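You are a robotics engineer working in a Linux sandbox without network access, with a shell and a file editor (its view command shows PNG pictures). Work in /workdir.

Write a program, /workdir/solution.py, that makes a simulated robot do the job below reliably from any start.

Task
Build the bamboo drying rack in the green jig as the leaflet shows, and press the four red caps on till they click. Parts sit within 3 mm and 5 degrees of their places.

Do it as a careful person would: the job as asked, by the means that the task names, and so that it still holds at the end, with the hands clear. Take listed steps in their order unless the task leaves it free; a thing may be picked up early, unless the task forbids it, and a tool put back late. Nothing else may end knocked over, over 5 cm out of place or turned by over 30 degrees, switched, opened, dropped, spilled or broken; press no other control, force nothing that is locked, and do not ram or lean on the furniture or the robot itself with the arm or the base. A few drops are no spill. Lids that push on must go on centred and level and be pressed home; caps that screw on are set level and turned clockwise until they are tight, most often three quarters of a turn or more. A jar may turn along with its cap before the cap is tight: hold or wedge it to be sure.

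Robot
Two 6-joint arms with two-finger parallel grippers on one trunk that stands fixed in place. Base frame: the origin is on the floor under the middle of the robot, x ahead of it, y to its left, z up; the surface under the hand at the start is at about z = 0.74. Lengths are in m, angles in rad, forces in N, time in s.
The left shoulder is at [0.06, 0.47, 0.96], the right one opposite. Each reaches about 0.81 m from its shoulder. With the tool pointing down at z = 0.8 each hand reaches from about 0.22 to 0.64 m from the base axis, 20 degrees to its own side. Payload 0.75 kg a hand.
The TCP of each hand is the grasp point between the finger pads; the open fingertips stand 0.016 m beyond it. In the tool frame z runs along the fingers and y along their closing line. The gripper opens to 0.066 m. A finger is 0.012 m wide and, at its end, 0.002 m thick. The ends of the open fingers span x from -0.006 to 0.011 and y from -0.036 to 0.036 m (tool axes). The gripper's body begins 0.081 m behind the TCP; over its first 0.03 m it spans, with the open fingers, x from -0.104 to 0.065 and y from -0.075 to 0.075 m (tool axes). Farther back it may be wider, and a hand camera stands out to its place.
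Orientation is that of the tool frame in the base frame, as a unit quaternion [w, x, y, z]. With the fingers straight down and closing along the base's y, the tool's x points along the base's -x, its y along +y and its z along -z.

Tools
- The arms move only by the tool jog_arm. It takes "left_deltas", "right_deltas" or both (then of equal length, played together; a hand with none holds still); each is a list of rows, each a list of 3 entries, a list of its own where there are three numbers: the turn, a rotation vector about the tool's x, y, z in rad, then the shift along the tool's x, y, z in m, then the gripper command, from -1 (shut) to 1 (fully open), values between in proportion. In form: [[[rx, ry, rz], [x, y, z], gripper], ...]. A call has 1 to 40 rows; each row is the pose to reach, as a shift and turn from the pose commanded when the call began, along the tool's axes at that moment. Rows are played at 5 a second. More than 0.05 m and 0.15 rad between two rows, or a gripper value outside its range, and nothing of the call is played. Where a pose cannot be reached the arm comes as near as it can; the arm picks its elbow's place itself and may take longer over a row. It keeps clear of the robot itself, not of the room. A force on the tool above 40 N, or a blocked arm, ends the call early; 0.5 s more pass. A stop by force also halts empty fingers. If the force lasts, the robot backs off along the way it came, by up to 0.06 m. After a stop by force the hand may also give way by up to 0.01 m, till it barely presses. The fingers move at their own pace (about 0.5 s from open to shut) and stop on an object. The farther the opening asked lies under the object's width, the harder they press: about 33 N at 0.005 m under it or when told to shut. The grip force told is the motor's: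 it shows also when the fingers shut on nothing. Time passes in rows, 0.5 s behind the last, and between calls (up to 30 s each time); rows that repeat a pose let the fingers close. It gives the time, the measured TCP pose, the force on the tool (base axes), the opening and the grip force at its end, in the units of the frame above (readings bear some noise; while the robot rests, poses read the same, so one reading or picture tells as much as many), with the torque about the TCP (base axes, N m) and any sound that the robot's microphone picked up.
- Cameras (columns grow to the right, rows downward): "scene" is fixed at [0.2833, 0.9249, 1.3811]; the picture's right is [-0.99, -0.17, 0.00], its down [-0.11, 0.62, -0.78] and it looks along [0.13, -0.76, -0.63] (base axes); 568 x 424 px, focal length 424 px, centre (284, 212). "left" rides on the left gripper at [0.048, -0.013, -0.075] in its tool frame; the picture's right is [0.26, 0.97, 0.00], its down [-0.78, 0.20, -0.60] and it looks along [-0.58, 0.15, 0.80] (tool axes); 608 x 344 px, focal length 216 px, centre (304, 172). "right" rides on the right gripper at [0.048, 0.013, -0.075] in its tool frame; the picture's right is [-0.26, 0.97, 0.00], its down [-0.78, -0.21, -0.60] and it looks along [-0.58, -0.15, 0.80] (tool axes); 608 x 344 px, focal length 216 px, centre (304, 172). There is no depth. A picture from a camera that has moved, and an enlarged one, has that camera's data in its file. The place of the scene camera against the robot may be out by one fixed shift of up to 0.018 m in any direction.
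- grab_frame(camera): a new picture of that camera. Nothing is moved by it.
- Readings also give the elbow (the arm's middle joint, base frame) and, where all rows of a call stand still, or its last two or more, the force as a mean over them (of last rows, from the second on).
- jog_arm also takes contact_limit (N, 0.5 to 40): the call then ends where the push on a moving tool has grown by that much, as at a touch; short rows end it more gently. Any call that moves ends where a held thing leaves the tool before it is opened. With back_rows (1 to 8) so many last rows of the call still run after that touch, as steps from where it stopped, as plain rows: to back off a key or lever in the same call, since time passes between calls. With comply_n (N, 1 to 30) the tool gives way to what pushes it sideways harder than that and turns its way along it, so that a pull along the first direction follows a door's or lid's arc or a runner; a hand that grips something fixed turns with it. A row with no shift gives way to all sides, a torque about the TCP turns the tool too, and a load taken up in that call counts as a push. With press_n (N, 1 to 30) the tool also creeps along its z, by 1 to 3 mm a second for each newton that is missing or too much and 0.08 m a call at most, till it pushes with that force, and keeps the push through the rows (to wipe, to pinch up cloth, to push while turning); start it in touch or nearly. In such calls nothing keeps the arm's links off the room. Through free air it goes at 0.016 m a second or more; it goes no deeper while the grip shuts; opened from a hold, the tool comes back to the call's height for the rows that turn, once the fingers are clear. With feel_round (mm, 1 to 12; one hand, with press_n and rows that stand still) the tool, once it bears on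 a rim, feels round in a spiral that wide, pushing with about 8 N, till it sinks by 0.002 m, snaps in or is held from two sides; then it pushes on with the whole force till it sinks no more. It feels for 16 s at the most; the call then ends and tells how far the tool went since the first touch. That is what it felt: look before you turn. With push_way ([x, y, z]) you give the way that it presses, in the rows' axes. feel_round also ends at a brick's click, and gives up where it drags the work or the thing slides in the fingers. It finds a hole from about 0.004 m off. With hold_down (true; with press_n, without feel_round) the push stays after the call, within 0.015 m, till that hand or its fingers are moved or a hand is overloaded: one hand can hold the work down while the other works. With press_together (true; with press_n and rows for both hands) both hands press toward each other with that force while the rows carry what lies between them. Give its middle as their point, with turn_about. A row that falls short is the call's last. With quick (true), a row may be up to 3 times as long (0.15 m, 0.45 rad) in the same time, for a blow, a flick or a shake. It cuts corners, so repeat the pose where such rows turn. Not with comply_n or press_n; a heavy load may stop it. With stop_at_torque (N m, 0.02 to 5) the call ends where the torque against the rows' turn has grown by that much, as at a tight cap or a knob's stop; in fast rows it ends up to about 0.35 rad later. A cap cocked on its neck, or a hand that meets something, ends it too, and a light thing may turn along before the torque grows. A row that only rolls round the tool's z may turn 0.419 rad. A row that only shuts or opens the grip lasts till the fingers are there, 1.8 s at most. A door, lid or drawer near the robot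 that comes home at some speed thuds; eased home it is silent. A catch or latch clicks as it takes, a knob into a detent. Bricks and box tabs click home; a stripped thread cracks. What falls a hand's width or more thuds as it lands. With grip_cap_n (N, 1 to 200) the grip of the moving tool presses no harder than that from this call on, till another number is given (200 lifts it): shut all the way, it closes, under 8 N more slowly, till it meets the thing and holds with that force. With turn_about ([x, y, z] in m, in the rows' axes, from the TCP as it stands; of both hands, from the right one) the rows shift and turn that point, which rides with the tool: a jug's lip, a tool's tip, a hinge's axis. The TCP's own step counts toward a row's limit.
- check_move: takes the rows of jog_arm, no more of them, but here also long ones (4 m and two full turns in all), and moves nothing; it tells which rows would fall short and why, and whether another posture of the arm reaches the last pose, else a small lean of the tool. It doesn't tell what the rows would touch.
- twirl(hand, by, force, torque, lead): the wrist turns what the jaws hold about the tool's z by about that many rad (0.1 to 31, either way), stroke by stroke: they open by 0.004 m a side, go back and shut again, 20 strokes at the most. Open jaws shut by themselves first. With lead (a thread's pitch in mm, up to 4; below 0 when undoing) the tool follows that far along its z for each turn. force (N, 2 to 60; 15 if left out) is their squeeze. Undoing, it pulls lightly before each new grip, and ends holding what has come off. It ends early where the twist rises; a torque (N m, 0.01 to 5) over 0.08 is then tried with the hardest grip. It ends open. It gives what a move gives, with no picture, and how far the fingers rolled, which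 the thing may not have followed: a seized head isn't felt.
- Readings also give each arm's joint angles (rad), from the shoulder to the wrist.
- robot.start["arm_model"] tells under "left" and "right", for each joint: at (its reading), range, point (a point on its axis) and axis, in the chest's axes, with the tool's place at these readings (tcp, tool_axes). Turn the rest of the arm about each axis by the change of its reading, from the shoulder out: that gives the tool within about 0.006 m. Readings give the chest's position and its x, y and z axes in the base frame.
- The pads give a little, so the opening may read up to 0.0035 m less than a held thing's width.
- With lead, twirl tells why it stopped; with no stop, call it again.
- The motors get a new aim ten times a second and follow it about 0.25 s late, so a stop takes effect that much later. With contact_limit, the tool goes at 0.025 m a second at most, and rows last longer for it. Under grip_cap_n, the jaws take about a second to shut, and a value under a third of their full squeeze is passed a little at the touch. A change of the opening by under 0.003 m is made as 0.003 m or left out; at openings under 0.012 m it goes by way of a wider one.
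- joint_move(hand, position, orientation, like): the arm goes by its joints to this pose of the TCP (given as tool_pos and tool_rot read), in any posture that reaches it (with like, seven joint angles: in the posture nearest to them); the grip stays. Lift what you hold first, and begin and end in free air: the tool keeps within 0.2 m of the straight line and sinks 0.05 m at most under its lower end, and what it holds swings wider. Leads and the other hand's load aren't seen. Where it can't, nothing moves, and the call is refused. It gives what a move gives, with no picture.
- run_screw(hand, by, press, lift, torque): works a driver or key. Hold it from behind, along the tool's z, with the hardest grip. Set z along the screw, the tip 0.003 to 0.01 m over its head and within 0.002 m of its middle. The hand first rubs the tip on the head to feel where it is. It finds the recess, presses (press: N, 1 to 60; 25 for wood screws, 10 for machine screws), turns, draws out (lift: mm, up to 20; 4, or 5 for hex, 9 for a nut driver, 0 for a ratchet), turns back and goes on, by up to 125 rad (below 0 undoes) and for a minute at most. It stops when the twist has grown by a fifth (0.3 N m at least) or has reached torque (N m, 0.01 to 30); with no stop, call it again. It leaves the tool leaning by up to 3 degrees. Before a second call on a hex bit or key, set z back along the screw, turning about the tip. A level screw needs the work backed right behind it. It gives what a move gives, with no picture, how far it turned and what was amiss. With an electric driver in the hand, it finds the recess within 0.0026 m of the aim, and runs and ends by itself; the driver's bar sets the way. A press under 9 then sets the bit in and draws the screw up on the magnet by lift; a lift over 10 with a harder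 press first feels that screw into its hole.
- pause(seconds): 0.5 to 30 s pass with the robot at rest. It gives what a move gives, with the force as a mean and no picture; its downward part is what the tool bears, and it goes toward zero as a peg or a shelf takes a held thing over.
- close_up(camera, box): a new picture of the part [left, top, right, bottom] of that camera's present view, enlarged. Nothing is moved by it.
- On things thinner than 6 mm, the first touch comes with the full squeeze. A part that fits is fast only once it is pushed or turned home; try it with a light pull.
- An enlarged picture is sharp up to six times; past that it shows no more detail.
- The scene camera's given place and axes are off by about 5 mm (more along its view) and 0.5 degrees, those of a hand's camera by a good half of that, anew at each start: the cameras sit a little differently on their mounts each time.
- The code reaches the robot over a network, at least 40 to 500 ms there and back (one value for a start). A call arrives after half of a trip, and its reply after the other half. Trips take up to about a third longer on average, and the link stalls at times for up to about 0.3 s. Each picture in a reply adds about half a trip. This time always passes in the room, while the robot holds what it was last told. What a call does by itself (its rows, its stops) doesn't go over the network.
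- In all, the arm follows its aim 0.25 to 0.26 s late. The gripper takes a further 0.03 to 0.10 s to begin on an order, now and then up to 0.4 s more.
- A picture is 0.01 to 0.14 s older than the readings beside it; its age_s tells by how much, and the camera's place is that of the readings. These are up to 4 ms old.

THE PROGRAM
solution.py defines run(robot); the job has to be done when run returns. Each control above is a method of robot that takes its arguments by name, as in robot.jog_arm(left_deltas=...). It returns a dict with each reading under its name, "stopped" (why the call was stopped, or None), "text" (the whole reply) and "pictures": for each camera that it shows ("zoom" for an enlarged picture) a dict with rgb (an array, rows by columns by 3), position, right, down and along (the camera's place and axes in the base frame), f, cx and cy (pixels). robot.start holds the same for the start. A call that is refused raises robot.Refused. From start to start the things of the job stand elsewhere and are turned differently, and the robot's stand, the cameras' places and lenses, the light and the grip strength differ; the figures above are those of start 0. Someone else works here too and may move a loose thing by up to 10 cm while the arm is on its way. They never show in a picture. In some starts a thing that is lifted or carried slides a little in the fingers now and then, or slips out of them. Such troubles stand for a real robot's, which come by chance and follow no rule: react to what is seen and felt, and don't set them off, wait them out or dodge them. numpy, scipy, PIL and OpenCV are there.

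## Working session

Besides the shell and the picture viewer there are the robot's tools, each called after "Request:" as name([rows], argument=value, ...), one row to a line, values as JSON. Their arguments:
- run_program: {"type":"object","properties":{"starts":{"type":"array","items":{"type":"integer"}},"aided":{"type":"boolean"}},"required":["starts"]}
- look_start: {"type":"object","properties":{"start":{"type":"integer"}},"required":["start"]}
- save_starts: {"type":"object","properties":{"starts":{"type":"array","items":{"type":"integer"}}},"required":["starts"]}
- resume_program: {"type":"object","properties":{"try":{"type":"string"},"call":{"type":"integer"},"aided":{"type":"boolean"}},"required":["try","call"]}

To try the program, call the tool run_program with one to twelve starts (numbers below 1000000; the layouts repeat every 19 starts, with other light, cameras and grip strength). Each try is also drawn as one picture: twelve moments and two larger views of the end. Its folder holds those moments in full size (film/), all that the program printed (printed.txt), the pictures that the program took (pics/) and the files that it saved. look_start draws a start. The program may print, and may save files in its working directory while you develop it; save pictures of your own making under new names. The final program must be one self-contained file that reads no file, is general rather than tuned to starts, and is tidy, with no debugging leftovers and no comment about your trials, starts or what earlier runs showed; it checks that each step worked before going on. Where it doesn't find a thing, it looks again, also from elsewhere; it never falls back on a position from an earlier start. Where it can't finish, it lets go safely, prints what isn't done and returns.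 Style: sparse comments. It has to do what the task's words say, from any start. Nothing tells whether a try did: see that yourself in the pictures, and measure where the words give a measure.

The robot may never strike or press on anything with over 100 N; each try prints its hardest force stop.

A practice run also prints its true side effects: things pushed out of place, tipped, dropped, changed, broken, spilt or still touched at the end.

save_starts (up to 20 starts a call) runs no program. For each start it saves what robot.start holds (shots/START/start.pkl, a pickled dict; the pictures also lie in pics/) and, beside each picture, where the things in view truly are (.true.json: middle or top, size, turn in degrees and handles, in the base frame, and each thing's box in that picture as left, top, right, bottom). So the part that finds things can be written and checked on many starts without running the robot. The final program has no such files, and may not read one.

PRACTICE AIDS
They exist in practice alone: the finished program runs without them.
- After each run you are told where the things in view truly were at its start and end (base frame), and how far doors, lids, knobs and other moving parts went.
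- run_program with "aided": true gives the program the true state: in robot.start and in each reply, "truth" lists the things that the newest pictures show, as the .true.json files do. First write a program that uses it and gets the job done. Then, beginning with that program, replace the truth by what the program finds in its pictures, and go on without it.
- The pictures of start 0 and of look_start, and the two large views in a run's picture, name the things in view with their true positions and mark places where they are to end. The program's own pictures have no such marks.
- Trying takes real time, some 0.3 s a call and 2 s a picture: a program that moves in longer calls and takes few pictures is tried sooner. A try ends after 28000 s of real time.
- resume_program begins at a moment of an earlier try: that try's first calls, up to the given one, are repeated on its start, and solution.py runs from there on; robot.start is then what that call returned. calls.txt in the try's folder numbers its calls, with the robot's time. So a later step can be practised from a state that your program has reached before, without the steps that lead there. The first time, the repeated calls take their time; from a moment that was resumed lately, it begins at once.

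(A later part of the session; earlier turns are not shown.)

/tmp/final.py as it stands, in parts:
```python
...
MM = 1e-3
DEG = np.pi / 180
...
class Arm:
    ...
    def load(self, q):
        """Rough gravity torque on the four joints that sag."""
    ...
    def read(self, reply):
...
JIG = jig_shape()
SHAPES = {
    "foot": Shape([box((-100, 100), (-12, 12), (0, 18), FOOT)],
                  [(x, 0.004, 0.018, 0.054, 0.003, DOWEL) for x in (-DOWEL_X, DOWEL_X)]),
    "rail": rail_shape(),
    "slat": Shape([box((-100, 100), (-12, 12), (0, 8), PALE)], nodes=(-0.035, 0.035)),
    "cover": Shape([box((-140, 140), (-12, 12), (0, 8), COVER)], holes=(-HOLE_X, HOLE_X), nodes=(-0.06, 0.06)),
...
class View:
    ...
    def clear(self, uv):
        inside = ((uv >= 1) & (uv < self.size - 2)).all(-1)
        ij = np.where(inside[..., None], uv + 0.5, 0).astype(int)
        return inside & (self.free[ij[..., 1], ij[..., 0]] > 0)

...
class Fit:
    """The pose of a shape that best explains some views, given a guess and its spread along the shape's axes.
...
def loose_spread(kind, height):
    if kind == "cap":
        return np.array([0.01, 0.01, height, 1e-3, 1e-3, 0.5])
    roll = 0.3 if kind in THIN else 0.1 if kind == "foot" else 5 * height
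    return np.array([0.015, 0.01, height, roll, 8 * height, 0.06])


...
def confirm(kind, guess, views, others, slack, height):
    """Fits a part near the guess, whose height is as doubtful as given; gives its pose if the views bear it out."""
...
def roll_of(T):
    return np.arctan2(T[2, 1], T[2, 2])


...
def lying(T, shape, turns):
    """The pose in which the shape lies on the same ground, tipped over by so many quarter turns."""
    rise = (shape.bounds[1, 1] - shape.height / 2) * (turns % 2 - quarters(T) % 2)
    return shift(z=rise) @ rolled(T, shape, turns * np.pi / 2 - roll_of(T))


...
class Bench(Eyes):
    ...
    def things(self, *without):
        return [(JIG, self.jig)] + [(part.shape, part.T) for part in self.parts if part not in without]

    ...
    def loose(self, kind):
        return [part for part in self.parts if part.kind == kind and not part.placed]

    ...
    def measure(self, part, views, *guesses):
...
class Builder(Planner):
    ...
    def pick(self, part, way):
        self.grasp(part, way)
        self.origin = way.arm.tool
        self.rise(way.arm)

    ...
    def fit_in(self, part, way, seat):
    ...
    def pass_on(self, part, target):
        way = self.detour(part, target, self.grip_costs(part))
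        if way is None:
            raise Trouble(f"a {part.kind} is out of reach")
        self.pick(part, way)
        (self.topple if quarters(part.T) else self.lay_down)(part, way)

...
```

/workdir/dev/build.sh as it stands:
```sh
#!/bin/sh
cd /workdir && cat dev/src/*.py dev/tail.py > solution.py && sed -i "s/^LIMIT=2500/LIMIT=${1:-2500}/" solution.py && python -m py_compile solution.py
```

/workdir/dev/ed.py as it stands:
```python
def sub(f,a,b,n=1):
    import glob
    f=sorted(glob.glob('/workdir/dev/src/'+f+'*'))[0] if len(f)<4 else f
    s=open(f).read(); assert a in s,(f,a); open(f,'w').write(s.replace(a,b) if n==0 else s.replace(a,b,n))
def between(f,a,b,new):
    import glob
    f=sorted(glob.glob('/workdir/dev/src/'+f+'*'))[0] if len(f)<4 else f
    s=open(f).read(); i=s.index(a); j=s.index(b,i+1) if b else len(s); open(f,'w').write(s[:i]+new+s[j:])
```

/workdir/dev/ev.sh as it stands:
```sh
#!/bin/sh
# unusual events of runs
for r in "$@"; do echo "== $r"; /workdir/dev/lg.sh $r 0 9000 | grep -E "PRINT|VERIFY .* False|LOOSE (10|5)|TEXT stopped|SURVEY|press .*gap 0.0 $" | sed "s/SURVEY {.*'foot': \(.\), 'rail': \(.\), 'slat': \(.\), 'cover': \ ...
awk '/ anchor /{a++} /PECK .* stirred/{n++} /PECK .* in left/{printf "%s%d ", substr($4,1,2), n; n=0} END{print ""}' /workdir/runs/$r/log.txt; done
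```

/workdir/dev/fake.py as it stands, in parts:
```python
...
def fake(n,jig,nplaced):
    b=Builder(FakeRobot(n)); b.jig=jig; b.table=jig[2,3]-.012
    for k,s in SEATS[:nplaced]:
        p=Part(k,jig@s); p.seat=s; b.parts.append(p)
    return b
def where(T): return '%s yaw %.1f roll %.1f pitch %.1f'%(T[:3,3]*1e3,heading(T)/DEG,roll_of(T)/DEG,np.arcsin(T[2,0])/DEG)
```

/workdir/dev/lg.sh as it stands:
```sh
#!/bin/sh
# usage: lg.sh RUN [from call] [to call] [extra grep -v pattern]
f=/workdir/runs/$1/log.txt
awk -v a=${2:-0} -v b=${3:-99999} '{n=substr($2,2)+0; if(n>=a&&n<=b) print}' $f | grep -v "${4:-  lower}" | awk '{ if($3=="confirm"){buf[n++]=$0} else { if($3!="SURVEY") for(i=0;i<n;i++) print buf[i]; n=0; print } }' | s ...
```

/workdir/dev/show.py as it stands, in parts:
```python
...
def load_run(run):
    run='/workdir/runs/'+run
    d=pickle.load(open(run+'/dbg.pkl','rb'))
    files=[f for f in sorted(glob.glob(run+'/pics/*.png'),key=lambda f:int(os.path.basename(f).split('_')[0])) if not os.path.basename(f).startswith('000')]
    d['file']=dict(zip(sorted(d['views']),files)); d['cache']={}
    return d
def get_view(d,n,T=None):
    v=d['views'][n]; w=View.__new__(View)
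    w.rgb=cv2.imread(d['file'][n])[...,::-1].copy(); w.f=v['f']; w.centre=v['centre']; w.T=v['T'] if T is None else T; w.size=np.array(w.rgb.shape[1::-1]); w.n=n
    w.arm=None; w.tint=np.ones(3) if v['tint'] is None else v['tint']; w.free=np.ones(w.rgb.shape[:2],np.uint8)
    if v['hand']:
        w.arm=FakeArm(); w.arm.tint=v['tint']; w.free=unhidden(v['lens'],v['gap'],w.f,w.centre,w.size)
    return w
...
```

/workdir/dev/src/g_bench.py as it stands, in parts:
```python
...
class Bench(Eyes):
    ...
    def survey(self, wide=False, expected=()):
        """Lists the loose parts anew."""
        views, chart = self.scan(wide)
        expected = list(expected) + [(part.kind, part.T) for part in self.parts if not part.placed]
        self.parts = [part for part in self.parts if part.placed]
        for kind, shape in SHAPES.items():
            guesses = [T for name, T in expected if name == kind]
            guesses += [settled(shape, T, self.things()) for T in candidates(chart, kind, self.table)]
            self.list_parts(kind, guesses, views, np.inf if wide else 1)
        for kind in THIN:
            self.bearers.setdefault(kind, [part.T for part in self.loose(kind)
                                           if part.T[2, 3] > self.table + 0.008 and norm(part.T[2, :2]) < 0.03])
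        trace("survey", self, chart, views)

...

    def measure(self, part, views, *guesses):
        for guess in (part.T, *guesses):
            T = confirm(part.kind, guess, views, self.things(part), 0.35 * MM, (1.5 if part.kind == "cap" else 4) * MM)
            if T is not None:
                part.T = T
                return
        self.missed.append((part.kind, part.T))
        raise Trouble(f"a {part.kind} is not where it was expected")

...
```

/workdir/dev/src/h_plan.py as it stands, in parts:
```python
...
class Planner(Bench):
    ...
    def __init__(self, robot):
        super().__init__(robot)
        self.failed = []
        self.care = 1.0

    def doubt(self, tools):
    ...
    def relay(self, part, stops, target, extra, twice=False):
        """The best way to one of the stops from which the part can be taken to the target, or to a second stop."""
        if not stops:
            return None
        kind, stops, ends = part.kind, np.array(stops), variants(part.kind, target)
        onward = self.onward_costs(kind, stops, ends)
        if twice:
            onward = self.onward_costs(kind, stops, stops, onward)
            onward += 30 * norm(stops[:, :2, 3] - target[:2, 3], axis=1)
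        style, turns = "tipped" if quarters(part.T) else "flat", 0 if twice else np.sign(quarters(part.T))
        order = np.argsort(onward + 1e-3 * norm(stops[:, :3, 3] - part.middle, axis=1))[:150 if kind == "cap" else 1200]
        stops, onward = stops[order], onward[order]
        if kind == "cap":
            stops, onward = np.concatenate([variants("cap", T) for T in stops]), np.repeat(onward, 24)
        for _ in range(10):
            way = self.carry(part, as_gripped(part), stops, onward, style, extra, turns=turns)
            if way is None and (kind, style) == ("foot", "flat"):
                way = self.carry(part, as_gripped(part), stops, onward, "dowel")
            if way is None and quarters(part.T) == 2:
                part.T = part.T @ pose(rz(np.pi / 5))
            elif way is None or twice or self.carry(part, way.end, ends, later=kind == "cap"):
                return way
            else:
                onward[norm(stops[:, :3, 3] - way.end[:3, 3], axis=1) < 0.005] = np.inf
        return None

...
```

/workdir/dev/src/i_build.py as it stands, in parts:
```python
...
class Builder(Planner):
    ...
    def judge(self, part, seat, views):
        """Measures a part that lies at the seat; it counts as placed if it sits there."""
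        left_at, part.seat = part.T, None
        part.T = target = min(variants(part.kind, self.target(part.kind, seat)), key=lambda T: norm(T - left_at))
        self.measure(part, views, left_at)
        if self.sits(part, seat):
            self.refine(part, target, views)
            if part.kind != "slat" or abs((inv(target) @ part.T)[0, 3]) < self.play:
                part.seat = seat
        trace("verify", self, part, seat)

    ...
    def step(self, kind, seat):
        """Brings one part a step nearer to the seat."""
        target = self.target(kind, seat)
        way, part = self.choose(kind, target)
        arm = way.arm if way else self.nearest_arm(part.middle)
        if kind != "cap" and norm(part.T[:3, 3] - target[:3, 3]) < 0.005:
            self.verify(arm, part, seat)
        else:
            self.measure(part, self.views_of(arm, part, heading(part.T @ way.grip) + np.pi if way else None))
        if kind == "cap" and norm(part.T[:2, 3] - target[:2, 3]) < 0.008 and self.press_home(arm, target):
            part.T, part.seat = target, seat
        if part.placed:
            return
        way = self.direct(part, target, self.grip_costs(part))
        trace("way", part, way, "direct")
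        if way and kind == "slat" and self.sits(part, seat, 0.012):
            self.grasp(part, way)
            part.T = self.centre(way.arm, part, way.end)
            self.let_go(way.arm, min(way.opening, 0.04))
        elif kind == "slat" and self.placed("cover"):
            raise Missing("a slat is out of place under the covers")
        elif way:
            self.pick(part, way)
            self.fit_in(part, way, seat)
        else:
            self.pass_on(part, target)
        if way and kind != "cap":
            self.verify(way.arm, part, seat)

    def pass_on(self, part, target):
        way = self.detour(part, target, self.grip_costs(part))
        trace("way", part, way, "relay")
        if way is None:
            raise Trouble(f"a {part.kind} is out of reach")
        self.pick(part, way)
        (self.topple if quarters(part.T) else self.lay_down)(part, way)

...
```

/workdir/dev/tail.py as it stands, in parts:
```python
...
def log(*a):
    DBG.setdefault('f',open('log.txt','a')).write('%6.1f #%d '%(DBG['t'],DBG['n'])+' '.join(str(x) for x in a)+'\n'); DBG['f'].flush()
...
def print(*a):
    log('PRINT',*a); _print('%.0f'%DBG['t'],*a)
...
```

```bash
cd /workdir; dev/ev.sh 043_start61 043_start65 043_start67 043_start71 043_start72 043_start75; dev/lg.sh 043_start67 440 700 | grep -v "slid \|   try \|hollow" | cut -c1-190 | head -60
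```

```text
== 043_start61
#83 SURVEY 22524 | #931 VERIFY slat False [1.2 -0.3 0.3] yaw -0.0 | #944 PRINT The rack is built. | 
ra8 ra4 sl1 sl1 sl1 sl1 sl2 co2 co3 ca3 ca4 ca3 ca1 
== 043_start65
#79 SURVEY 22524 | #209 PRINT Trouble: a rail has been moved. | #244 SURVEY 02524 | #980 PRINT The rack is built. | 
ra2 ra1 sl6 sl2 sl2 sl1 sl1 co1 co1 ca2 ca3 ca1 ca2 
== 043_start67
#82 SURVEY 22524 | #424 TEXT stopped in row 3 (right hand): the held thing left the tool;  | #424 PRINT Trouble: the right arm stopped. | #464 SURVEY 00424 | #921 PRINT Stopped: a slat could not be seated. | #922 PRINT Not in place: slat, slat, slat, slat, cover, cover, cap, cap, cap, cap. | 
ra1 ra2 sl1 
== 043_start71
#76 SURVEY 22524 | #192 LOOSE 5 fit 211 [0.1 1. -2. ] share 0.92 n 145 | #784 VERIFY slat False [1.2 -0.9 0.3] yaw -0.8 | #1212 PRINT The rack is built. | 
ra1 ra3 sl4 sl2 sl1 sl1 sl2 co2 co1 ca2 ca3 ca2 ca2 
== 043_start72
#83 SURVEY 22524 | #197 LOOSE 5 fit 219 [-0.3 -3.3 -1.3] share 0.89 n 154 | #764 TEXT stopped in row 8 (left hand): the held thing left the tool;  | #764 PRINT Trouble: the left arm stopped. | #803 SURVEY 00014 | #1109 PRINT The rack is built. | 
ra2 ra1 sl2 sl1 sl1 sl2 sl1 co1 co13 ca2 ca3 ca2 ca1 
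== 043_start75
#79 SURVEY 22524 | #1150 PRINT The rack is built. | 
ra1 ra2 sl1 sl1 sl1 sl1 sl1 co1 co2 ca2 ca3 ca1 ca1 
#464 confirm slat fit 437 [415.9 205.4 774. ] yaw -0.8 roll -0.0 pitch 0.0 share 0.09 shown 1.00 colour 0.03
#464 confirm slat fit 443 [390.1 -153.9 751.7] yaw 1.1 roll -0.1 pitch 0.2 share 0.96 shown 1.00 colour 0.93
#464 confirm slat fit 444 [412.7 -205.6 751.2] yaw -5.3 roll -0.1 pitch 0.0 share 1.00 shown 1.00 colour 0.91
#464 confirm slat fit 445 [409.6 -98.7 751.6] yaw 1.1 roll 0.0 pitch 0.3 share 0.99 shown 1.00 colour 0.85
#464 confirm slat fit 446 [419.7 -300.1 744.1] yaw -7.1 roll 0.3 pitch -0.1 share 0.91 shown 1.00 colour 0.35
#464 confirm cover fit 451 [472.9 490.2 752.6] yaw 2.9 roll 0.1 pitch -0.2 share 1.00 shown 1.00 colour 0.99
#464 confirm cover fit 455 [419.8 576.8 748.3] yaw 7.0 roll -40.4 pitch -0.3 share 1.00 shown 1.00 colour 0.99
#464 confirm cap fit 456 [572. -194.1 741.5] yaw -5.4 roll -0.0 pitch 0.0 share 0.96 shown 1.00 colour 0.96
#464 confirm cap fit 457 [630.9 -231. 740.1] yaw -5.5 roll 0.0 pitch 0.0 share 0.98 shown 1.00 colour 0.96
#464 confirm cap fit 458 [616.3 -122.7 744.6] yaw 5.3 roll 0.0 pitch 0.0 share 0.98 shown 1.00 colour 0.96
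#464 confirm cap fit 459 [385. -17.3 742.7] yaw 33.5 roll 0.0 pitch -0.0 share 0.95 shown 1.00 colour 0.94
#464 SURVEY {'foot': 0, 'rail': 0, 'slat': 4, 'cover': 2, 'cap': 4}
#468 confirm slat fit 460 [406.1 -100.7 758.2] yaw 1.1 roll -0.5 pitch 0.4 share 0.76 shown 1.00 colour 0.74
#476 WAY relay slat [406.1 -100.7 758.2] yaw 1.1 roll -0.5 pitch 0.4 right cost 17.7 lean 10 at [-23.1 0. 17.8] open 0.044 -> [408.3 -96.7 751.3] yaw -0.8 roll 0.0 pitch 
#478 pregrasp fit 466 [0.2 0.8 -1.3] mm [0. 0.3 -0. ] deg share 0.92 shown 0.02 colour 0.70
#488 pregrasp fit 467 [1.5 -0.1 -2.7] mm [0.2 0.4 -0.1] deg share 0.97 shown 0.01 colour 0.68
#489 picked slat gap 22.7
#493 in_hand fit 468 [1.6 0.3 -3.1] mm [0.3 0.6 -0.3] deg share 0.95 n 91
#513 confirm slat fit 469 [407. -96.7 758.2] yaw -0.4 roll -0.4 pitch 0.3 share 0.78 shown 1.00 colour 0.73
#521 WAY relay slat [407. -96.7 758.2] yaw -0.4 roll -0.4 pitch 0.3 right cost 17.8 lean 10 at [-23.1 0. 17.8] open 0.044 -> [408.3 -96.7 751.3] yaw -0.8 roll 0.0 pitch 0
#523 pregrasp fit 475 [0.6 1.4 -1.6] mm [-0. 0.4 -0. ] deg share 0.95 shown 0.02 colour 0.72
#536 pregrasp fit 476 [1.6 -0.6 -2.8] mm [0.2 0.4 -0.1] deg share 0.93 shown 0.01 colour 0.68
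#537 picked slat gap 22.7
#541 in_hand fit 477 [1.8 0.5 -3.1] mm [0.4 0.6 -0.1] deg share 0.98 n 89
#561 confirm slat fit 478 [406.4 -98.1 758.4] yaw -0.6 roll -0.4 pitch 0.3 share 0.78 shown 1.00 colour 0.73
#569 WAY relay slat [406.4 -98.1 758.4] yaw -0.6 roll -0.4 pitch 0.3 right cost 17.8 lean 10 at [-23.1 0. 17.8] open 0.044 -> [408.3 -96.7 751.3] yaw -0.8 roll 0.0 pitch 
#571 pregrasp fit 484 [0.7 1.2 -1.8] mm [-0. 0.4 -0.1] deg share 0.99 shown 0.01 colour 0.74
#582 pregrasp fit 485 [1.5 -0.2 -3. ] mm [0.1 0.4 -0.1] deg share 0.96 shown 0.02 colour 0.65
#583 picked slat gap 22.7
#587 in_hand fit 486 [0.8 0.3 -0.3] mm [0.2 -0. 0.1] deg share 0.33 n 30
#587 try 1 fit 487 [0.6 0.5 -7.1] mm [0.5 7.9 -0.1] deg share 0.97 n 93
#587 LOOSE 1 fit 487 [0.6 0.5 -7.1] mm [0.5 7.9 -0.1] deg share 0.97 n 93
#606 confirm slat fit 488 [408.7 -97.4 758.6] yaw -0.5 roll -0.5 pitch 0.4 share 0.76 shown 1.00 colour 0.73
#614 WAY relay slat [408.7 -97.4 758.6] yaw -0.5 roll -0.5 pitch 0.4 right cost 17.9 lean 15 at [-24.1 0. 18. ] open 0.044 -> [408.3 -96.7 751.3] yaw -0.8 roll 0.0 pitch 
#616 pregrasp fit 494 [0.7 1.4 -2. ] mm [-0.1 0.5 -0. ] deg share 0.99 shown 0.03 colour 0.71
#628 pregrasp fit 495 [1.3 -0.3 -3. ] mm [0.2 0.5 -0. ] deg share 0.99 shown 0.01 colour 0.71
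#629 picked slat gap 22.7
#633 in_hand fit 496 [1.4 0.3 -3.2] mm [0.2 0.6 -0.4] deg share 0.98 n 89
#651 confirm slat fit 497 [408.4 -95.4 758.4] yaw -0.4 roll -0.5 pitch 0.4 share 0.78 shown 1.00 colour 0.72
#659 WAY relay slat [408.4 -95.4 758.4] yaw -0.4 roll -0.5 pitch 0.4 right cost 17.9 lean 15 at [-24.1 0. 18. ] open 0.044 -> [408.3 -96.7 751.3] yaw -0.8 roll 0.0 pitch 
#661 pregrasp fit 503 [0.8 1.3 -2. ] mm [-0.1 0.5 -0. ] deg share 1.00 shown 0.02 colour 0.73
#674 pregrasp fit 504 [1.4 -0. -2.8] mm [0.2 0.4 -0. ] deg share 0.99 shown 0.01 colour 0.73
#675 picked slat gap 22.7
#679 in_hand fit 505 [1.5 0.3 -3.2] mm [0.3 0.5 -0.3] deg share 0.98 n 91
```

```bash
cd /workdir; grep -h "adjust" runs/043_start67/log.txt runs/043_start61/log.txt runs/043_start75/log.txt| cut -c1-200; dev/lg.sh 043_start67 330 430 | grep -v "slid \|   try \|hollow\|PECK\|in_hand" | cut -c1-200 | head -30; python dev/show.py 043_start67 460 445 466
```

```text
  99.4 #52 adjust 24 cost 124 [411.5 163.  753.4] yaw -0.7 roll 0.0 pitch 0.0 [ 1.7  0.2 -0.1 -3.2 -1.5  0.9] [-0.   0.5 -0.5 -0.8  0.8 -2.3]
  99.4 #52 adjust 24 cost 103 [411.4 162.9 753.4] yaw -0.7 roll 0.0 pitch 0.0 [ 1.7  0.2 -0.1 -3.2 -1.4  1. ] [-0.   0.4 -0.4 -0.8  0.8 -2.3]
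  91.0 #52 adjust 24 cost 78 [410.1 312.8 751.3] yaw 0.1 roll 0.0 pitch 0.0 [-1.2 -0.1  0.1  3.7 -0.5  2. ] [ 0.7 -0.1 -0.1 -2.2  0.6  1.5]
  91.0 #52 adjust 24 cost 68 [410.2 312.8 751.4] yaw 0.1 roll 0.0 pitch 0.0 [-1.2 -0.1  0.1  3.7 -0.5  1.9] [ 0.7 -0.1 -0.  -2.3  0.6  1.5]
  81.0 #52 adjust 24 cost 123 [453.6 165.8 751.8] yaw 0.4 roll 0.0 pitch 0.0 [-0.5 -0.1  0.2  1.5  1.9  1. ] [-0.7 -0.4  0.6  2.4  0.5 -5.8]
  81.0 #52 adjust 24 cost 110 [453.3 165.4 752. ] yaw 0.3 roll 0.0 pitch 0.0 [-0.4 -0.1  0.2  1.5  1.9  1. ] [-0.7 -0.5  0.6  2.4  0.5 -5.7]
#330 try 1 fit 364 [0.5 0.3 0.9] mm [-0.2 -0.1 -0. ] deg share 0.78 n 70
#330 try 10 fit 365 [0.4 0.3 1. ] mm [-0.4 -0.1 0. ] deg share 0.78 n 70
#330 try 10 fit 366 [0.4 0.3 1. ] mm [-0.4 -0.1 0. ] deg share 0.78 n 70
#330 try 10 fit 367 [0.4 0.3 1. ] mm [-0.4 -0.1 0. ] deg share 0.78 n 70
#332 try 1 fit 369 [0.6 0.3 0.9] mm [-0. -0.2 0. ] deg share 0.80 n 71
#332 anchor [0.4 -0.7 0.9] mm [-0.1 0. 0. ] deg
#347 seated slat [0.5 -0.3 1. ] yaw 0.1 roll -0.3 pitch -0.2 lag -1.8
#354 confirm slat fit 375 [412.6 246.8 779.9] yaw -1.1 roll -0.4 pitch -0.0 share 0.89 shown 1.00 colour 0.98
#354 VERIFY slat True [0.1 -0.4 0.5] yaw -0.4 roll 0.0 pitch -0.0
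#359 confirm slat fit 384 [404.9 -98.9 758.1] yaw -0.8 roll -0.5 pitch 0.3 share 0.76 shown 1.00 colour 0.75
#367 WAY relay slat [404.9 -98.9 758.1] yaw -0.8 roll -0.5 pitch 0.3 right cost 15.8 lean 0 at [0. 0. 17.] open 0.044 -> [408.3 -96.7 751.3] yaw -0.8 roll 0.0 pitch 0.0
#369 pregrasp fit 390 [0.7 1.5 -0.4] mm [-0. 0.1 -0. ] deg share 0.91 shown 0.04 colour 0.66
#380 pregrasp fit 391 [2.7 -0.2 -3.5] mm [0.1 0.5 -0. ] deg share 0.97 shown 0.03 colour 0.64
#381 picked slat gap 23.0
#403 confirm slat fit 393 [405.1 -97.1 758.1] yaw -0.7 roll -0.3 pitch 0.2 share 0.77 shown 1.00 colour 0.74
#411 WAY relay slat [405.1 -97.1 758.1] yaw -0.7 roll -0.3 pitch 0.2 right cost 15.8 lean 0 at [0. 0. 17.] open 0.044 -> [408.3 -96.7 751.3] yaw -0.8 roll 0.0 pitch 0.0
#413 pregrasp fit 399 [0.8 1.6 -0. ] mm [0. 0. -0.] deg share 0.84 shown 0.01 colour 0.71
#422 pregrasp fit 422 [3. -0.3 -3.4] mm [0.1 0.5 -0.1] deg share 0.96 shown 0.05 colour 0.63
#423 picked slat gap 22.7
#424 TEXT stopped in row 3 (right hand): the held thing left the tool; the commanded pose is now the measured one 
#424 OFF right [2.4 -3.7 8.9] mm [1. 0.5 0.1] deg q [0.83, 0.77, 1.35, 0.01, 1.01, 0.88] rows 3 
#424 PRINT Trouble: the right arm stopped.
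```

View /workdir/pics/a.png

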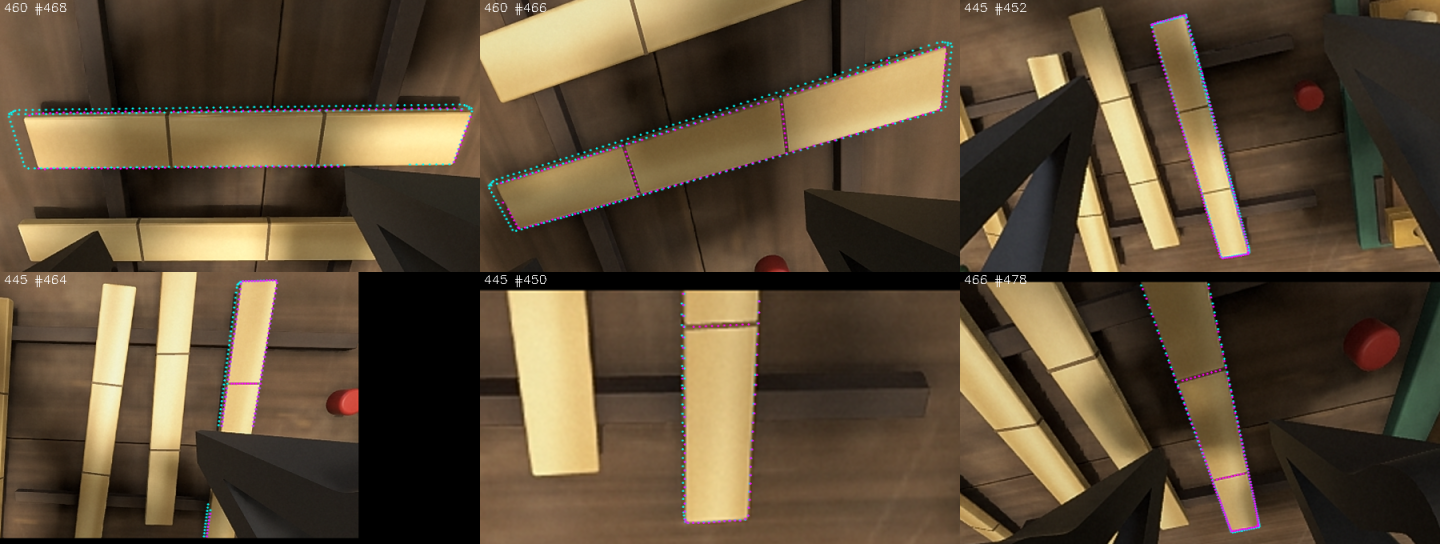

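```bash
cd /workdir; cat dev/fake.py; cat dev/show.py | head -30; cat dev/t_slid.py | head -30
```

```text
exec(open('/workdir/dev/show.py').read().split("if __name__")[0])
np.set_printoptions(precision=1,suppress=True,linewidth=200)
class FakeRobot:
    def __init__(s,n): s.start=pickle.load(open('/workdir/shots/%d/start.pkl'%(n%19),'rb'))
def fake(n,jig,nplaced):
    b=Builder(FakeRobot(n)); b.jig=jig; b.table=jig[2,3]-.012
    for k,s in SEATS[:nplaced]:
        p=Part(k,jig@s); p.seat=s; b.parts.append(p)
    return b
def where(T): return '%s yaw %.1f roll %.1f pitch %.1f'%(T[:3,3]*1e3,heading(T)/DEG,roll_of(T)/DEG,np.arcsin(T[2,0])/DEG)
# usage: show.py RUN fit ids... [c = class map]
exec(open('/workdir/dev/lib.py').read())
def load_run(run):
    run='/workdir/runs/'+run
    d=pickle.load(open(run+'/dbg.pkl','rb'))
    files=[f for f in sorted(glob.glob(run+'/pics/*.png'),key=lambda f:int(os.path.basename(f).split('_')[0])) if not os.path.basename(f).startswith('000')]
    d['file']=dict(zip(sorted(d['views']),files)); d['cache']={}
    return d
def get_view(d,n,T=None):
    v=d['views'][n]; w=View.__new__(View)
    w.rgb=cv2.imread(d['file'][n])[...,::-1].copy(); w.f=v['f']; w.centre=v['centre']; w.T=v['T'] if T is None else T; w.size=np.array(w.rgb.shape[1::-1]); w.n=n
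    w.arm=None; w.tint=np.ones(3) if v['tint'] is None else v['tint']; w.free=np.ones(w.rgb.shape[:2],np.uint8)
    if v['hand']:
        w.arm=FakeArm(); w.arm.tint=v['tint']; w.free=unhidden(v['lens'],v['gap'],w.f,w.centre,w.size)
    return w
def shape_of(n): return JIG if n=='jig' else SHAPES[n]
if __name__=='__main__':
    d=load_run(sys.argv[1]); ims=[]; cm='c' in sys.argv
    for a in sys.argv[2:]:
        if a=='c': continue
        if a[0]=='#': ims.append(get_view(d,int(a[1:])).rgb); continue
        f=d['fits'][int(a)]
        for (n,T,_,_),m,e in zip(f['views'],f['matches'],f['errors']):
            im=overlay(get_view(d,n,T),shape_of(f['pieces'][0][0]),shift(*e[:3])@f['T'],(None,m),cm=cm)
            cv2.putText(im,'%s #%d'%(a,n),(4,14),0,.5,(255,255,255)); ims.append(im)
    save(ims,cols=2 if len(ims)<5 else 3,scale=1 if len(ims)<5 else .8)
import sys,re,time
args=sys.argv[1:]; sys.argv=['x']
exec(open('/workdir/dev/show.py').read().split("if __name__")[0])
rng=np.random.default_rng(0)
def test(sh,T,v):
    spread=np.array([0.001,0.0025,0.001,0.02,0.005,0.01])
    fit=Fit(sh,T,[v],spread,[],(5,3,1.5))
    if fit.share>0.92: return fit,None
    spread[0]=.005
    slid=[Fit(sh,T@shift(s*x),[v],spread,[],(5,2,1.5)) for x in np.arange(.016,.105,.008) for s in (-1,1)]
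    slid=[f for f in slid if f.support>0.9*fit.support and abs((inv(T)@f.T)[0,3])>.01]
    return fit,max(slid,key=lambda f:f.share,default=None)
def s(r,T): return '%.2f/%d'%(r[0].share,r[0].support)+(' -' if r[1] is None else ' > %.2f/%d @%.0f'%(r[1].share,r[1].support,(inv(T)@r[1].T)[0,3]*1e3))
for name in args:
    run='/workdir/runs/'+name; d=load_run(name); armed=False
    for l in open(run+'/log.txt'):
        if ' picked ' in l: armed=True
        m=re.search(r'#(\d+) in_hand fit (\d+)',l)
        if not m or not armed: continue
        armed=False
        f=d['fits'][int(m[2])]; kind=f['pieces'][0][0]; sh=SHAPES[kind]
        if kind=='cap': continue
        n,T,_,_=f['views'][0]; v=get_view(d,n,T); t0=time.time()
        x=rng.uniform(.03,.1)*rng.choice([-1,1]); T2=f['T']@shift(x)
        a=test(sh,f['T'],v); b=test(sh,T2,v)
        fl=lambda r:bool(r[1] is not None and r[1].share>r[0].share+.1)
        print(name[4:],kind,n,s(a,f['T']),'ALARM'*fl(a),'| %.0f:'%(x*1e3),s(b,T2),'MISS'*(not fl(b)),'%.0fs'%(time.time()-t0),flush=True)
```

```bash
cd /workdir; cat > dev/t_pair.py <<'E'
import sys,re
args=sys.argv[1:]; sys.argv=['x']
exec(open('/workdir/dev/fake.py').read())
JIG.name='jig'
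name=args[0]; d=load_run(name)
J={j[0]:j for j in d['joints']}
for a in args[1:]:
    f=d['fits'][int(a)]; sh=SHAPES[f['pieces'][0][0]]
    print('fit',a,where(f['T']),'%.2f'%f['share'])
    vs=[]
    for n,T,_,_ in f['views']:
        v=get_view(d,n,T); vs.append(v)
        g=Fit(sh,f['T'],[v],np.array([.01,.01,.01,.01,.005,.05]),[],(9,5,2.5,1.5))
        j=J[max(k for k in J if k<n)]
        print('  ',n,where(g.T),'%.2f'%g.share,j[1],j[3].round(2).tolist())
    for sl in (.35,.7,1,2):
        g=Fit(sh,f['T'],vs,np.array([.01,.01,.004,.01,.005,.05]),[],(9,5,2.5,1.5),slack=sl*MM); print('   slack',sl,where(g.T),'%.2f'%g.share)
E
python dev/t_pair.py 043_start67 460 445; python - <<'E'
import pickle,numpy as np
d=pickle.load(open('/workdir/runs/043_start67/dbg.pkl','rb'))
for j in d['joints']:
    if j[0]<52 and j[1]=='right': print(j[0],j[3].round(2).tolist())
E
```

```text
fit 460 [ 406.1 -100.7  758.2] yaw 1.1 roll -0.5 pitch 0.4 0.76
   468 [ 409.9 -102.5  752.1] yaw 1.2 roll -1.0 pitch 0.2 0.89 right [0.84, 0.63, 1.3, 0.01, 1.22, 2.19]
   466 [405.4 -99.1 753.2] yaw 1.1 roll -0.4 pitch 0.4 0.97 right [0.79, 0.63, 1.25, 0.01, 1.24, -0.73]
   slack 0.35 [ 406.1 -100.7  758.3] yaw 1.1 roll -0.9 pitch 0.4 0.75
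   slack 0.7 [ 407.4 -100.7  753.2] yaw 1.2 roll -0.8 pitch 0.2 0.89
   slack 1 [ 407.4 -100.8  753.1] yaw 1.2 roll -0.9 pitch 0.3 0.90
   slack 2 [ 407.6 -100.8  753.3] yaw 1.2 roll -0.8 pitch 0.3 0.92
fit 445 [409.6 -98.7 751.6] yaw 1.1 roll 0.0 pitch 0.3 0.99
   452 [409.6 -99.9 751.6] yaw 1.0 roll -0.0 pitch 0.2 0.99 right [0.9, 0.58, 1.17, 0.24, 1.56, 0.92]
   464 [410.8 -98.5 751.8] yaw 1.2 roll 0.0 pitch 0.3 0.99 right [0.59, 0.53, 1.2, 0.11, 1.68, 0.37]
   450 [408.6 -97.8 750.7] yaw 1.2 roll 0.1 pitch 0.2 1.00 right [0.96, 0.05, 1.53, -0.28, 1.21, 0.79]
   slack 0.35 [409.7 -98.6 750.9] yaw 1.2 roll 0.1 pitch 0.2 0.99
   slack 0.7 [409.6 -98.7 751.2] yaw 1.1 roll 0.0 pitch 0.3 0.99
   slack 1 [409.6 -98.7 751.3] yaw 1.1 roll 0.0 pitch 0.3 0.99
   slack 2 [409.7 -98.7 751.3] yaw 1.1 roll 0.0 pitch 0.3 0.99
1 [-0.1, -0.39, 1.97, 0.01, 1.56, -0.1]
29 [1.33, 0.53, 1.02, -0.17, 1.41, 0.75]
31 [1.14, 0.93, 0.72, -0.11, 1.21, 0.45]
33 [1.04, 0.82, 1.08, 0.04, 0.86, -0.03]
35 [1.16, 0.79, 1.14, -0.32, 0.75, 0.67]
37 [1.18, 0.53, 1.58, -0.48, 0.6, 0.89]
39 [1.42, 0.69, 1.3, -0.63, 0.99, 1.49]
41 [1.47, 0.88, 0.86, -0.54, 1.31, 1.51]
43 [0.89, 0.85, 0.84, 0.22, 1.25, -0.74]
45 [0.7, 0.84, 1.01, 0.56, 1.16, -1.35]
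47 [0.89, 0.51, 1.5, 0.33, 0.62, -0.51]
49 [0.65, 0.25, 1.76, 0.57, 0.84, -1.15]
51 [0.97, 0.08, 2.04, -0.01, 0.44, 0.07]
```

```bash
cd /workdir; grep "#82 confirm slat" runs/043_start67/log.txt | cut -c1-150; sed -n 40,70p dev/t_plan.py; grep -n "WAY" runs/043_start67/log.txt | head -6 | cut -c1-220
```

```text
 158.0 #82 confirm slat fit 69 [ 390.1 -154.   751.9] yaw 1.1 roll -0.1 pitch 0.1 share 0.96 shown 1.00 colour 0.92
 158.0 #82 confirm slat fit 70 [ 412.6 -205.6  751.3] yaw -5.3 roll -0.1 pitch 0.0 share 0.99 shown 1.00 colour 0.92
 158.0 #82 confirm slat fit 71 [408.3 -96.7 751.3] yaw -0.8 roll 0.0 pitch 0.1 share 1.00 shown 1.00 colour 0.84
 158.0 #82 confirm slat fit 76 [424.5 -59.7 751.8] yaw -0.7 roll -3.2 pitch -0.0 share 0.97 shown 1.00 colour 0.85
 158.0 #82 confirm slat fit 77 [ 419.5 -299.7  746.2] yaw -7.2 roll 0.4 pitch -0.0 share 0.88 shown 1.00 colour 0.32
                way=b.direct(part,target)
            direct=way is not None
            way=way or b.detour(part,target,0.0)
            if way is None: s+='FAIL(%.2f,%.2f,%.0f)'%(*part.T[:2,3],heading(part.T)/DEG); part.T=target; break
            lean=np.arccos(-way.grip[2,2])/DEG
            s+=way.arm.hand[0]+('%.0f'%lean if lean>22 else '')+('d' if kind=='foot' and abs(way.grip[0,3])>.06 else '')+('!%.0f'%way.cost if way.cost>8 else '')
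            part.T=way.end; s+='' if direct or not os.environ.get('V') else '>(%.2f,%.2f,%.0f)'%(*way.end[:2,3],heading(way.end)/DEG)
            if direct: break
        else: s+='LOOP'; part.T=target
        part.seat=seat
        if len(s)>4 and (kind!='slat' or s not in('sl:rl',)) and s!='ca:rl': out.append(s)
    return ' '.join(out)
RealChart=Chart
rng=np.random.default_rng(int(sys.argv[1])) if int(sys.argv[1]) else None
for n in map(int,sys.argv[2:]):
    t=time.time(); print(n,run_layout(n,rng),'[%.0fs]'%(time.time()-t),flush=True)
31: 178.9 #87 WAY direct foot [454.4 421.4 739.8] yaw 7.9 roll -0.4 pitch 0.1 left cost 0.2 lean 10 at [-2.1  0.  19.8] open 0.044 -> [409.9  40.9 753.4] yaw -0.7 roll 0.0 pitch 0.0
71: 266.9 #132 WAY relay foot [566.6 -46.7 742.9] yaw 81.0 roll -4.5 pitch 0.1 right cost 4.2 lean 40 at [-28.7   0.   19.1] open 0.044 -> [361.7 188.5 753.4] yaw 59.3 roll 0.0 pitch 0.0
102: 326.8 #169 WAY direct foot [362.1 192.1 752.1] yaw 59.1 roll -0.5 pitch -0.3 left cost 0.2 lean 0 at [ 0.  0. 19.] open 0.044 -> [412.9 284.9 753.4] yaw 179.3 roll 0.0 pitch 0.0
141: 397.4 #213 WAY direct rail [416.7 358.7 740.9] yaw 0.2 roll -0.1 pitch -0.1 left cost 0.0 lean 0 at [-21.   0.  19.] open 0.044 -> [486.1 161.4 771.4] yaw -90.7 roll 0.0 pitch 0.0
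185: 469.7 #262 WAY direct rail [641.6 343.2 741.3] yaw 88.0 roll -0.3 pitch -0.1 left cost 2.3 lean 10 at [23.1 -0.  19.8] open 0.044 -> [336.1 163.8 771.4] yaw 89.2 roll 0.0 pitch 0.0
235: 549.7 #312 WAY direct slat [419.8 -58.7 755. ] yaw -0.8 roll -0.8 pitch -0.1 left cost 3.5 lean 25 at [-26.1   0.   18. ] open 0.033 -> [412.5 247.5 779.4] yaw -1.1 roll 0.0 pitch 0.0
```

```bash
cd /workdir; python - <<'E'
exec(open('dev/ed.py').read())
sub('g_','''            self.bearers.setdefault(kind, [part.T for part in self.loose(kind)
                                           if part.T[2, 3] > self.table + 0.008 and norm(part.T[2, :2]) < 0.03])''',
'''            level = [part.T for part in self.loose(kind) if (np.abs(part.T[2, :2]) < [0.03, 0.1]).all()]
            self.bearers.setdefault(kind, [T for T in level if T[2, 3] > self.table + 0.008])''')
sub('g_','''    def measure(self, part, views, *guesses):
        for guess in (part.T, *guesses):
            T = confirm(part.kind, guess, views, self.things(part), 0.35 * MM, (1.5 if part.kind == "cap" else 4) * MM)''',
'''    def measure(self, part, views, *guesses, slack=0.8 * MM):
        for guess in (part.T, *guesses):
            T = confirm(part.kind, guess, views, self.things(part), slack, (1.5 if part.kind == "cap" else 4) * MM)''')
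sub('i_','self.measure(part, views, left_at)','self.measure(part, views, left_at, slack=0.35 * MM)')
sub('h_','''        self.failed = []
''','''        self.failed = []
        self.dead_ends = []
''')
sub('h_','''        """The best way to one of the stops from which the part can be taken to the target, or to a second stop."""
        if not stops:''','''        """The best way to one of the stops from which the part can be taken to the target, or to a second stop."""
        for S in self.dead_ends:
            stops = [T for T in stops
                     if norm((T - S)[:2, 3]) > 0.015 or part.kind != "cap" and abs(T[:3, 0] @ S[:3, 1]) > 0.17]
        if not stops:''')
sub('i_','''    def pass_on(self, part, target):
''','''    def pass_on(self, part, target):
        if abs(roll_of(part.T)) < 12 * DEG:
            self.dead_ends.append(part.T)
''')
sub('i_','''            self.pick(part, way)
            self.fit_in(part, way, seat)''','''            self.dead_ends.clear()
            self.pick(part, way)
            self.fit_in(part, way, seat)''')
E
dev/build.sh; cat dev/lib.py | head -12; awk 'length>120{print FILENAME": "FNR": "length}' dev/src/*.py
cat > dev/t_slack.py <<'E'
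"""Refits the close-look pairs of loose parts with several slacks; prints the height against the first survey's."""
import sys,re
args=sys.argv[1:]; sys.argv=['x']
exec(open('/workdir/dev/fake.py').read())
for name in args:
    d=load_run(name); L=open('/workdir/runs/'+name+'/log.txt').read().splitlines(); out={}
    jz=float(re.search(r'adjust.*?\[.*?([\d.]+) *\]',[l for l in L if 'adjust' in l][-1])[1])-752
    for i,l in enumerate(L[:-1]):
        m=re.search(r'confirm (\w+) fit (\d+)',l)
        if not m or not any('WAY' in x for x in L[i+1:i+4] if x.split()[1]==l.split()[1]): continue
        f=d['fits'][int(m[2])]; sh=SHAPES[m[1]]
        if len(f['views'])!=2 or abs(roll_of(f['T']))>.2 or abs(f['T'][2,0])>.03: continue
        vs=[get_view(d,n,T) for n,T,_,_ in f['views']]
        G=lying(f['T'],sh,0); z0=min((740,752,786),key=lambda z:abs(z-G[2,3]*1e3+jz)); G[2,3]=(z0+jz)*MM
        sp=np.minimum(loose_spread(m[1],(1.5 if m[1]=='cap' else 4)*MM),[1,1,1,.01,.003,1])
        for sl in (.35,.8,1.5):
            g=Fit(sh,G,vs,sp,[],(9,5,2.5,1.5),slack=sl*MM); out.setdefault(sl,[]).append((g.T[2,3]*1e3-z0-jz,g.share))
    print(name,len(out[.35]),' | '.join('%.2f: rms %.1f max %.1f share %.2f'%(s,np.sqrt((np.array(v)[:,0]**2).mean()),np.abs(np.array(v)[:,0]).max(),np.array(v)[:,1].mean()) for s,v in out.items()),flush=True)
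E
python dev/t_slack.py 043_start67 043_start61 043_start71 043_start75 042_start60 043_start72
```

```text
import pickle,glob,sys,os
import numpy as np
np.set_printoptions(precision=4,suppress=True,linewidth=200)
def trace(*a): pass
_src=''.join(open(f).read() for f in sorted(glob.glob('/workdir/dev/src/*.py')))
exec(compile(_src,'src','exec'))
def load_views(path):
    d=pickle.load(open(path+'/views.pkl','rb'))
    vs=[]
    for v in d['views']:
        w=View.__new__(View); w.__dict__.update(v); w.arm=None; w.size=np.array(w.rgb.shape[1::-1]); vs.append(w)
    d['views']=vs
043_start67 6 0.35: rms 1.4 max 2.1 share 0.83 | 0.80: rms 1.1 max 1.8 share 0.84 | 1.50: rms 1.1 max 1.8 share 0.85
043_start61 16 0.35: rms 0.9 max 2.2 share 0.91 | 0.80: rms 0.9 max 2.3 share 0.91 | 1.50: rms 0.9 max 2.2 share 0.91
043_start71 18 0.35: rms 0.7 max 1.5 share 0.92 | 0.80: rms 0.6 max 1.2 share 0.92 | 1.50: rms 0.5 max 1.1 share 0.92
043_start75 21 0.35: rms 0.8 max 1.5 share 0.90 | 0.80: rms 0.8 max 1.4 share 0.90 | 1.50: rms 0.7 max 1.1 share 0.91
042_start60 23 0.35: rms 2.8 max 8.2 share 0.88 | 0.80: rms 2.7 max 8.3 share 0.88 | 1.50: rms 2.6 max 7.9 share 0.88
043_start72 18 0.35: rms 2.1 max 3.0 share 0.91 | 0.80: rms 1.9 max 2.8 share 0.91 | 1.50: rms 1.8 max 2.7 share 0.91
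```

```bash
cd /workdir; sed -i 's/\*guesses, slack=0.8 \* MM/*guesses, slack=MM/' dev/src/g_bench.py; dev/build.sh
```

```text
(no output)
```

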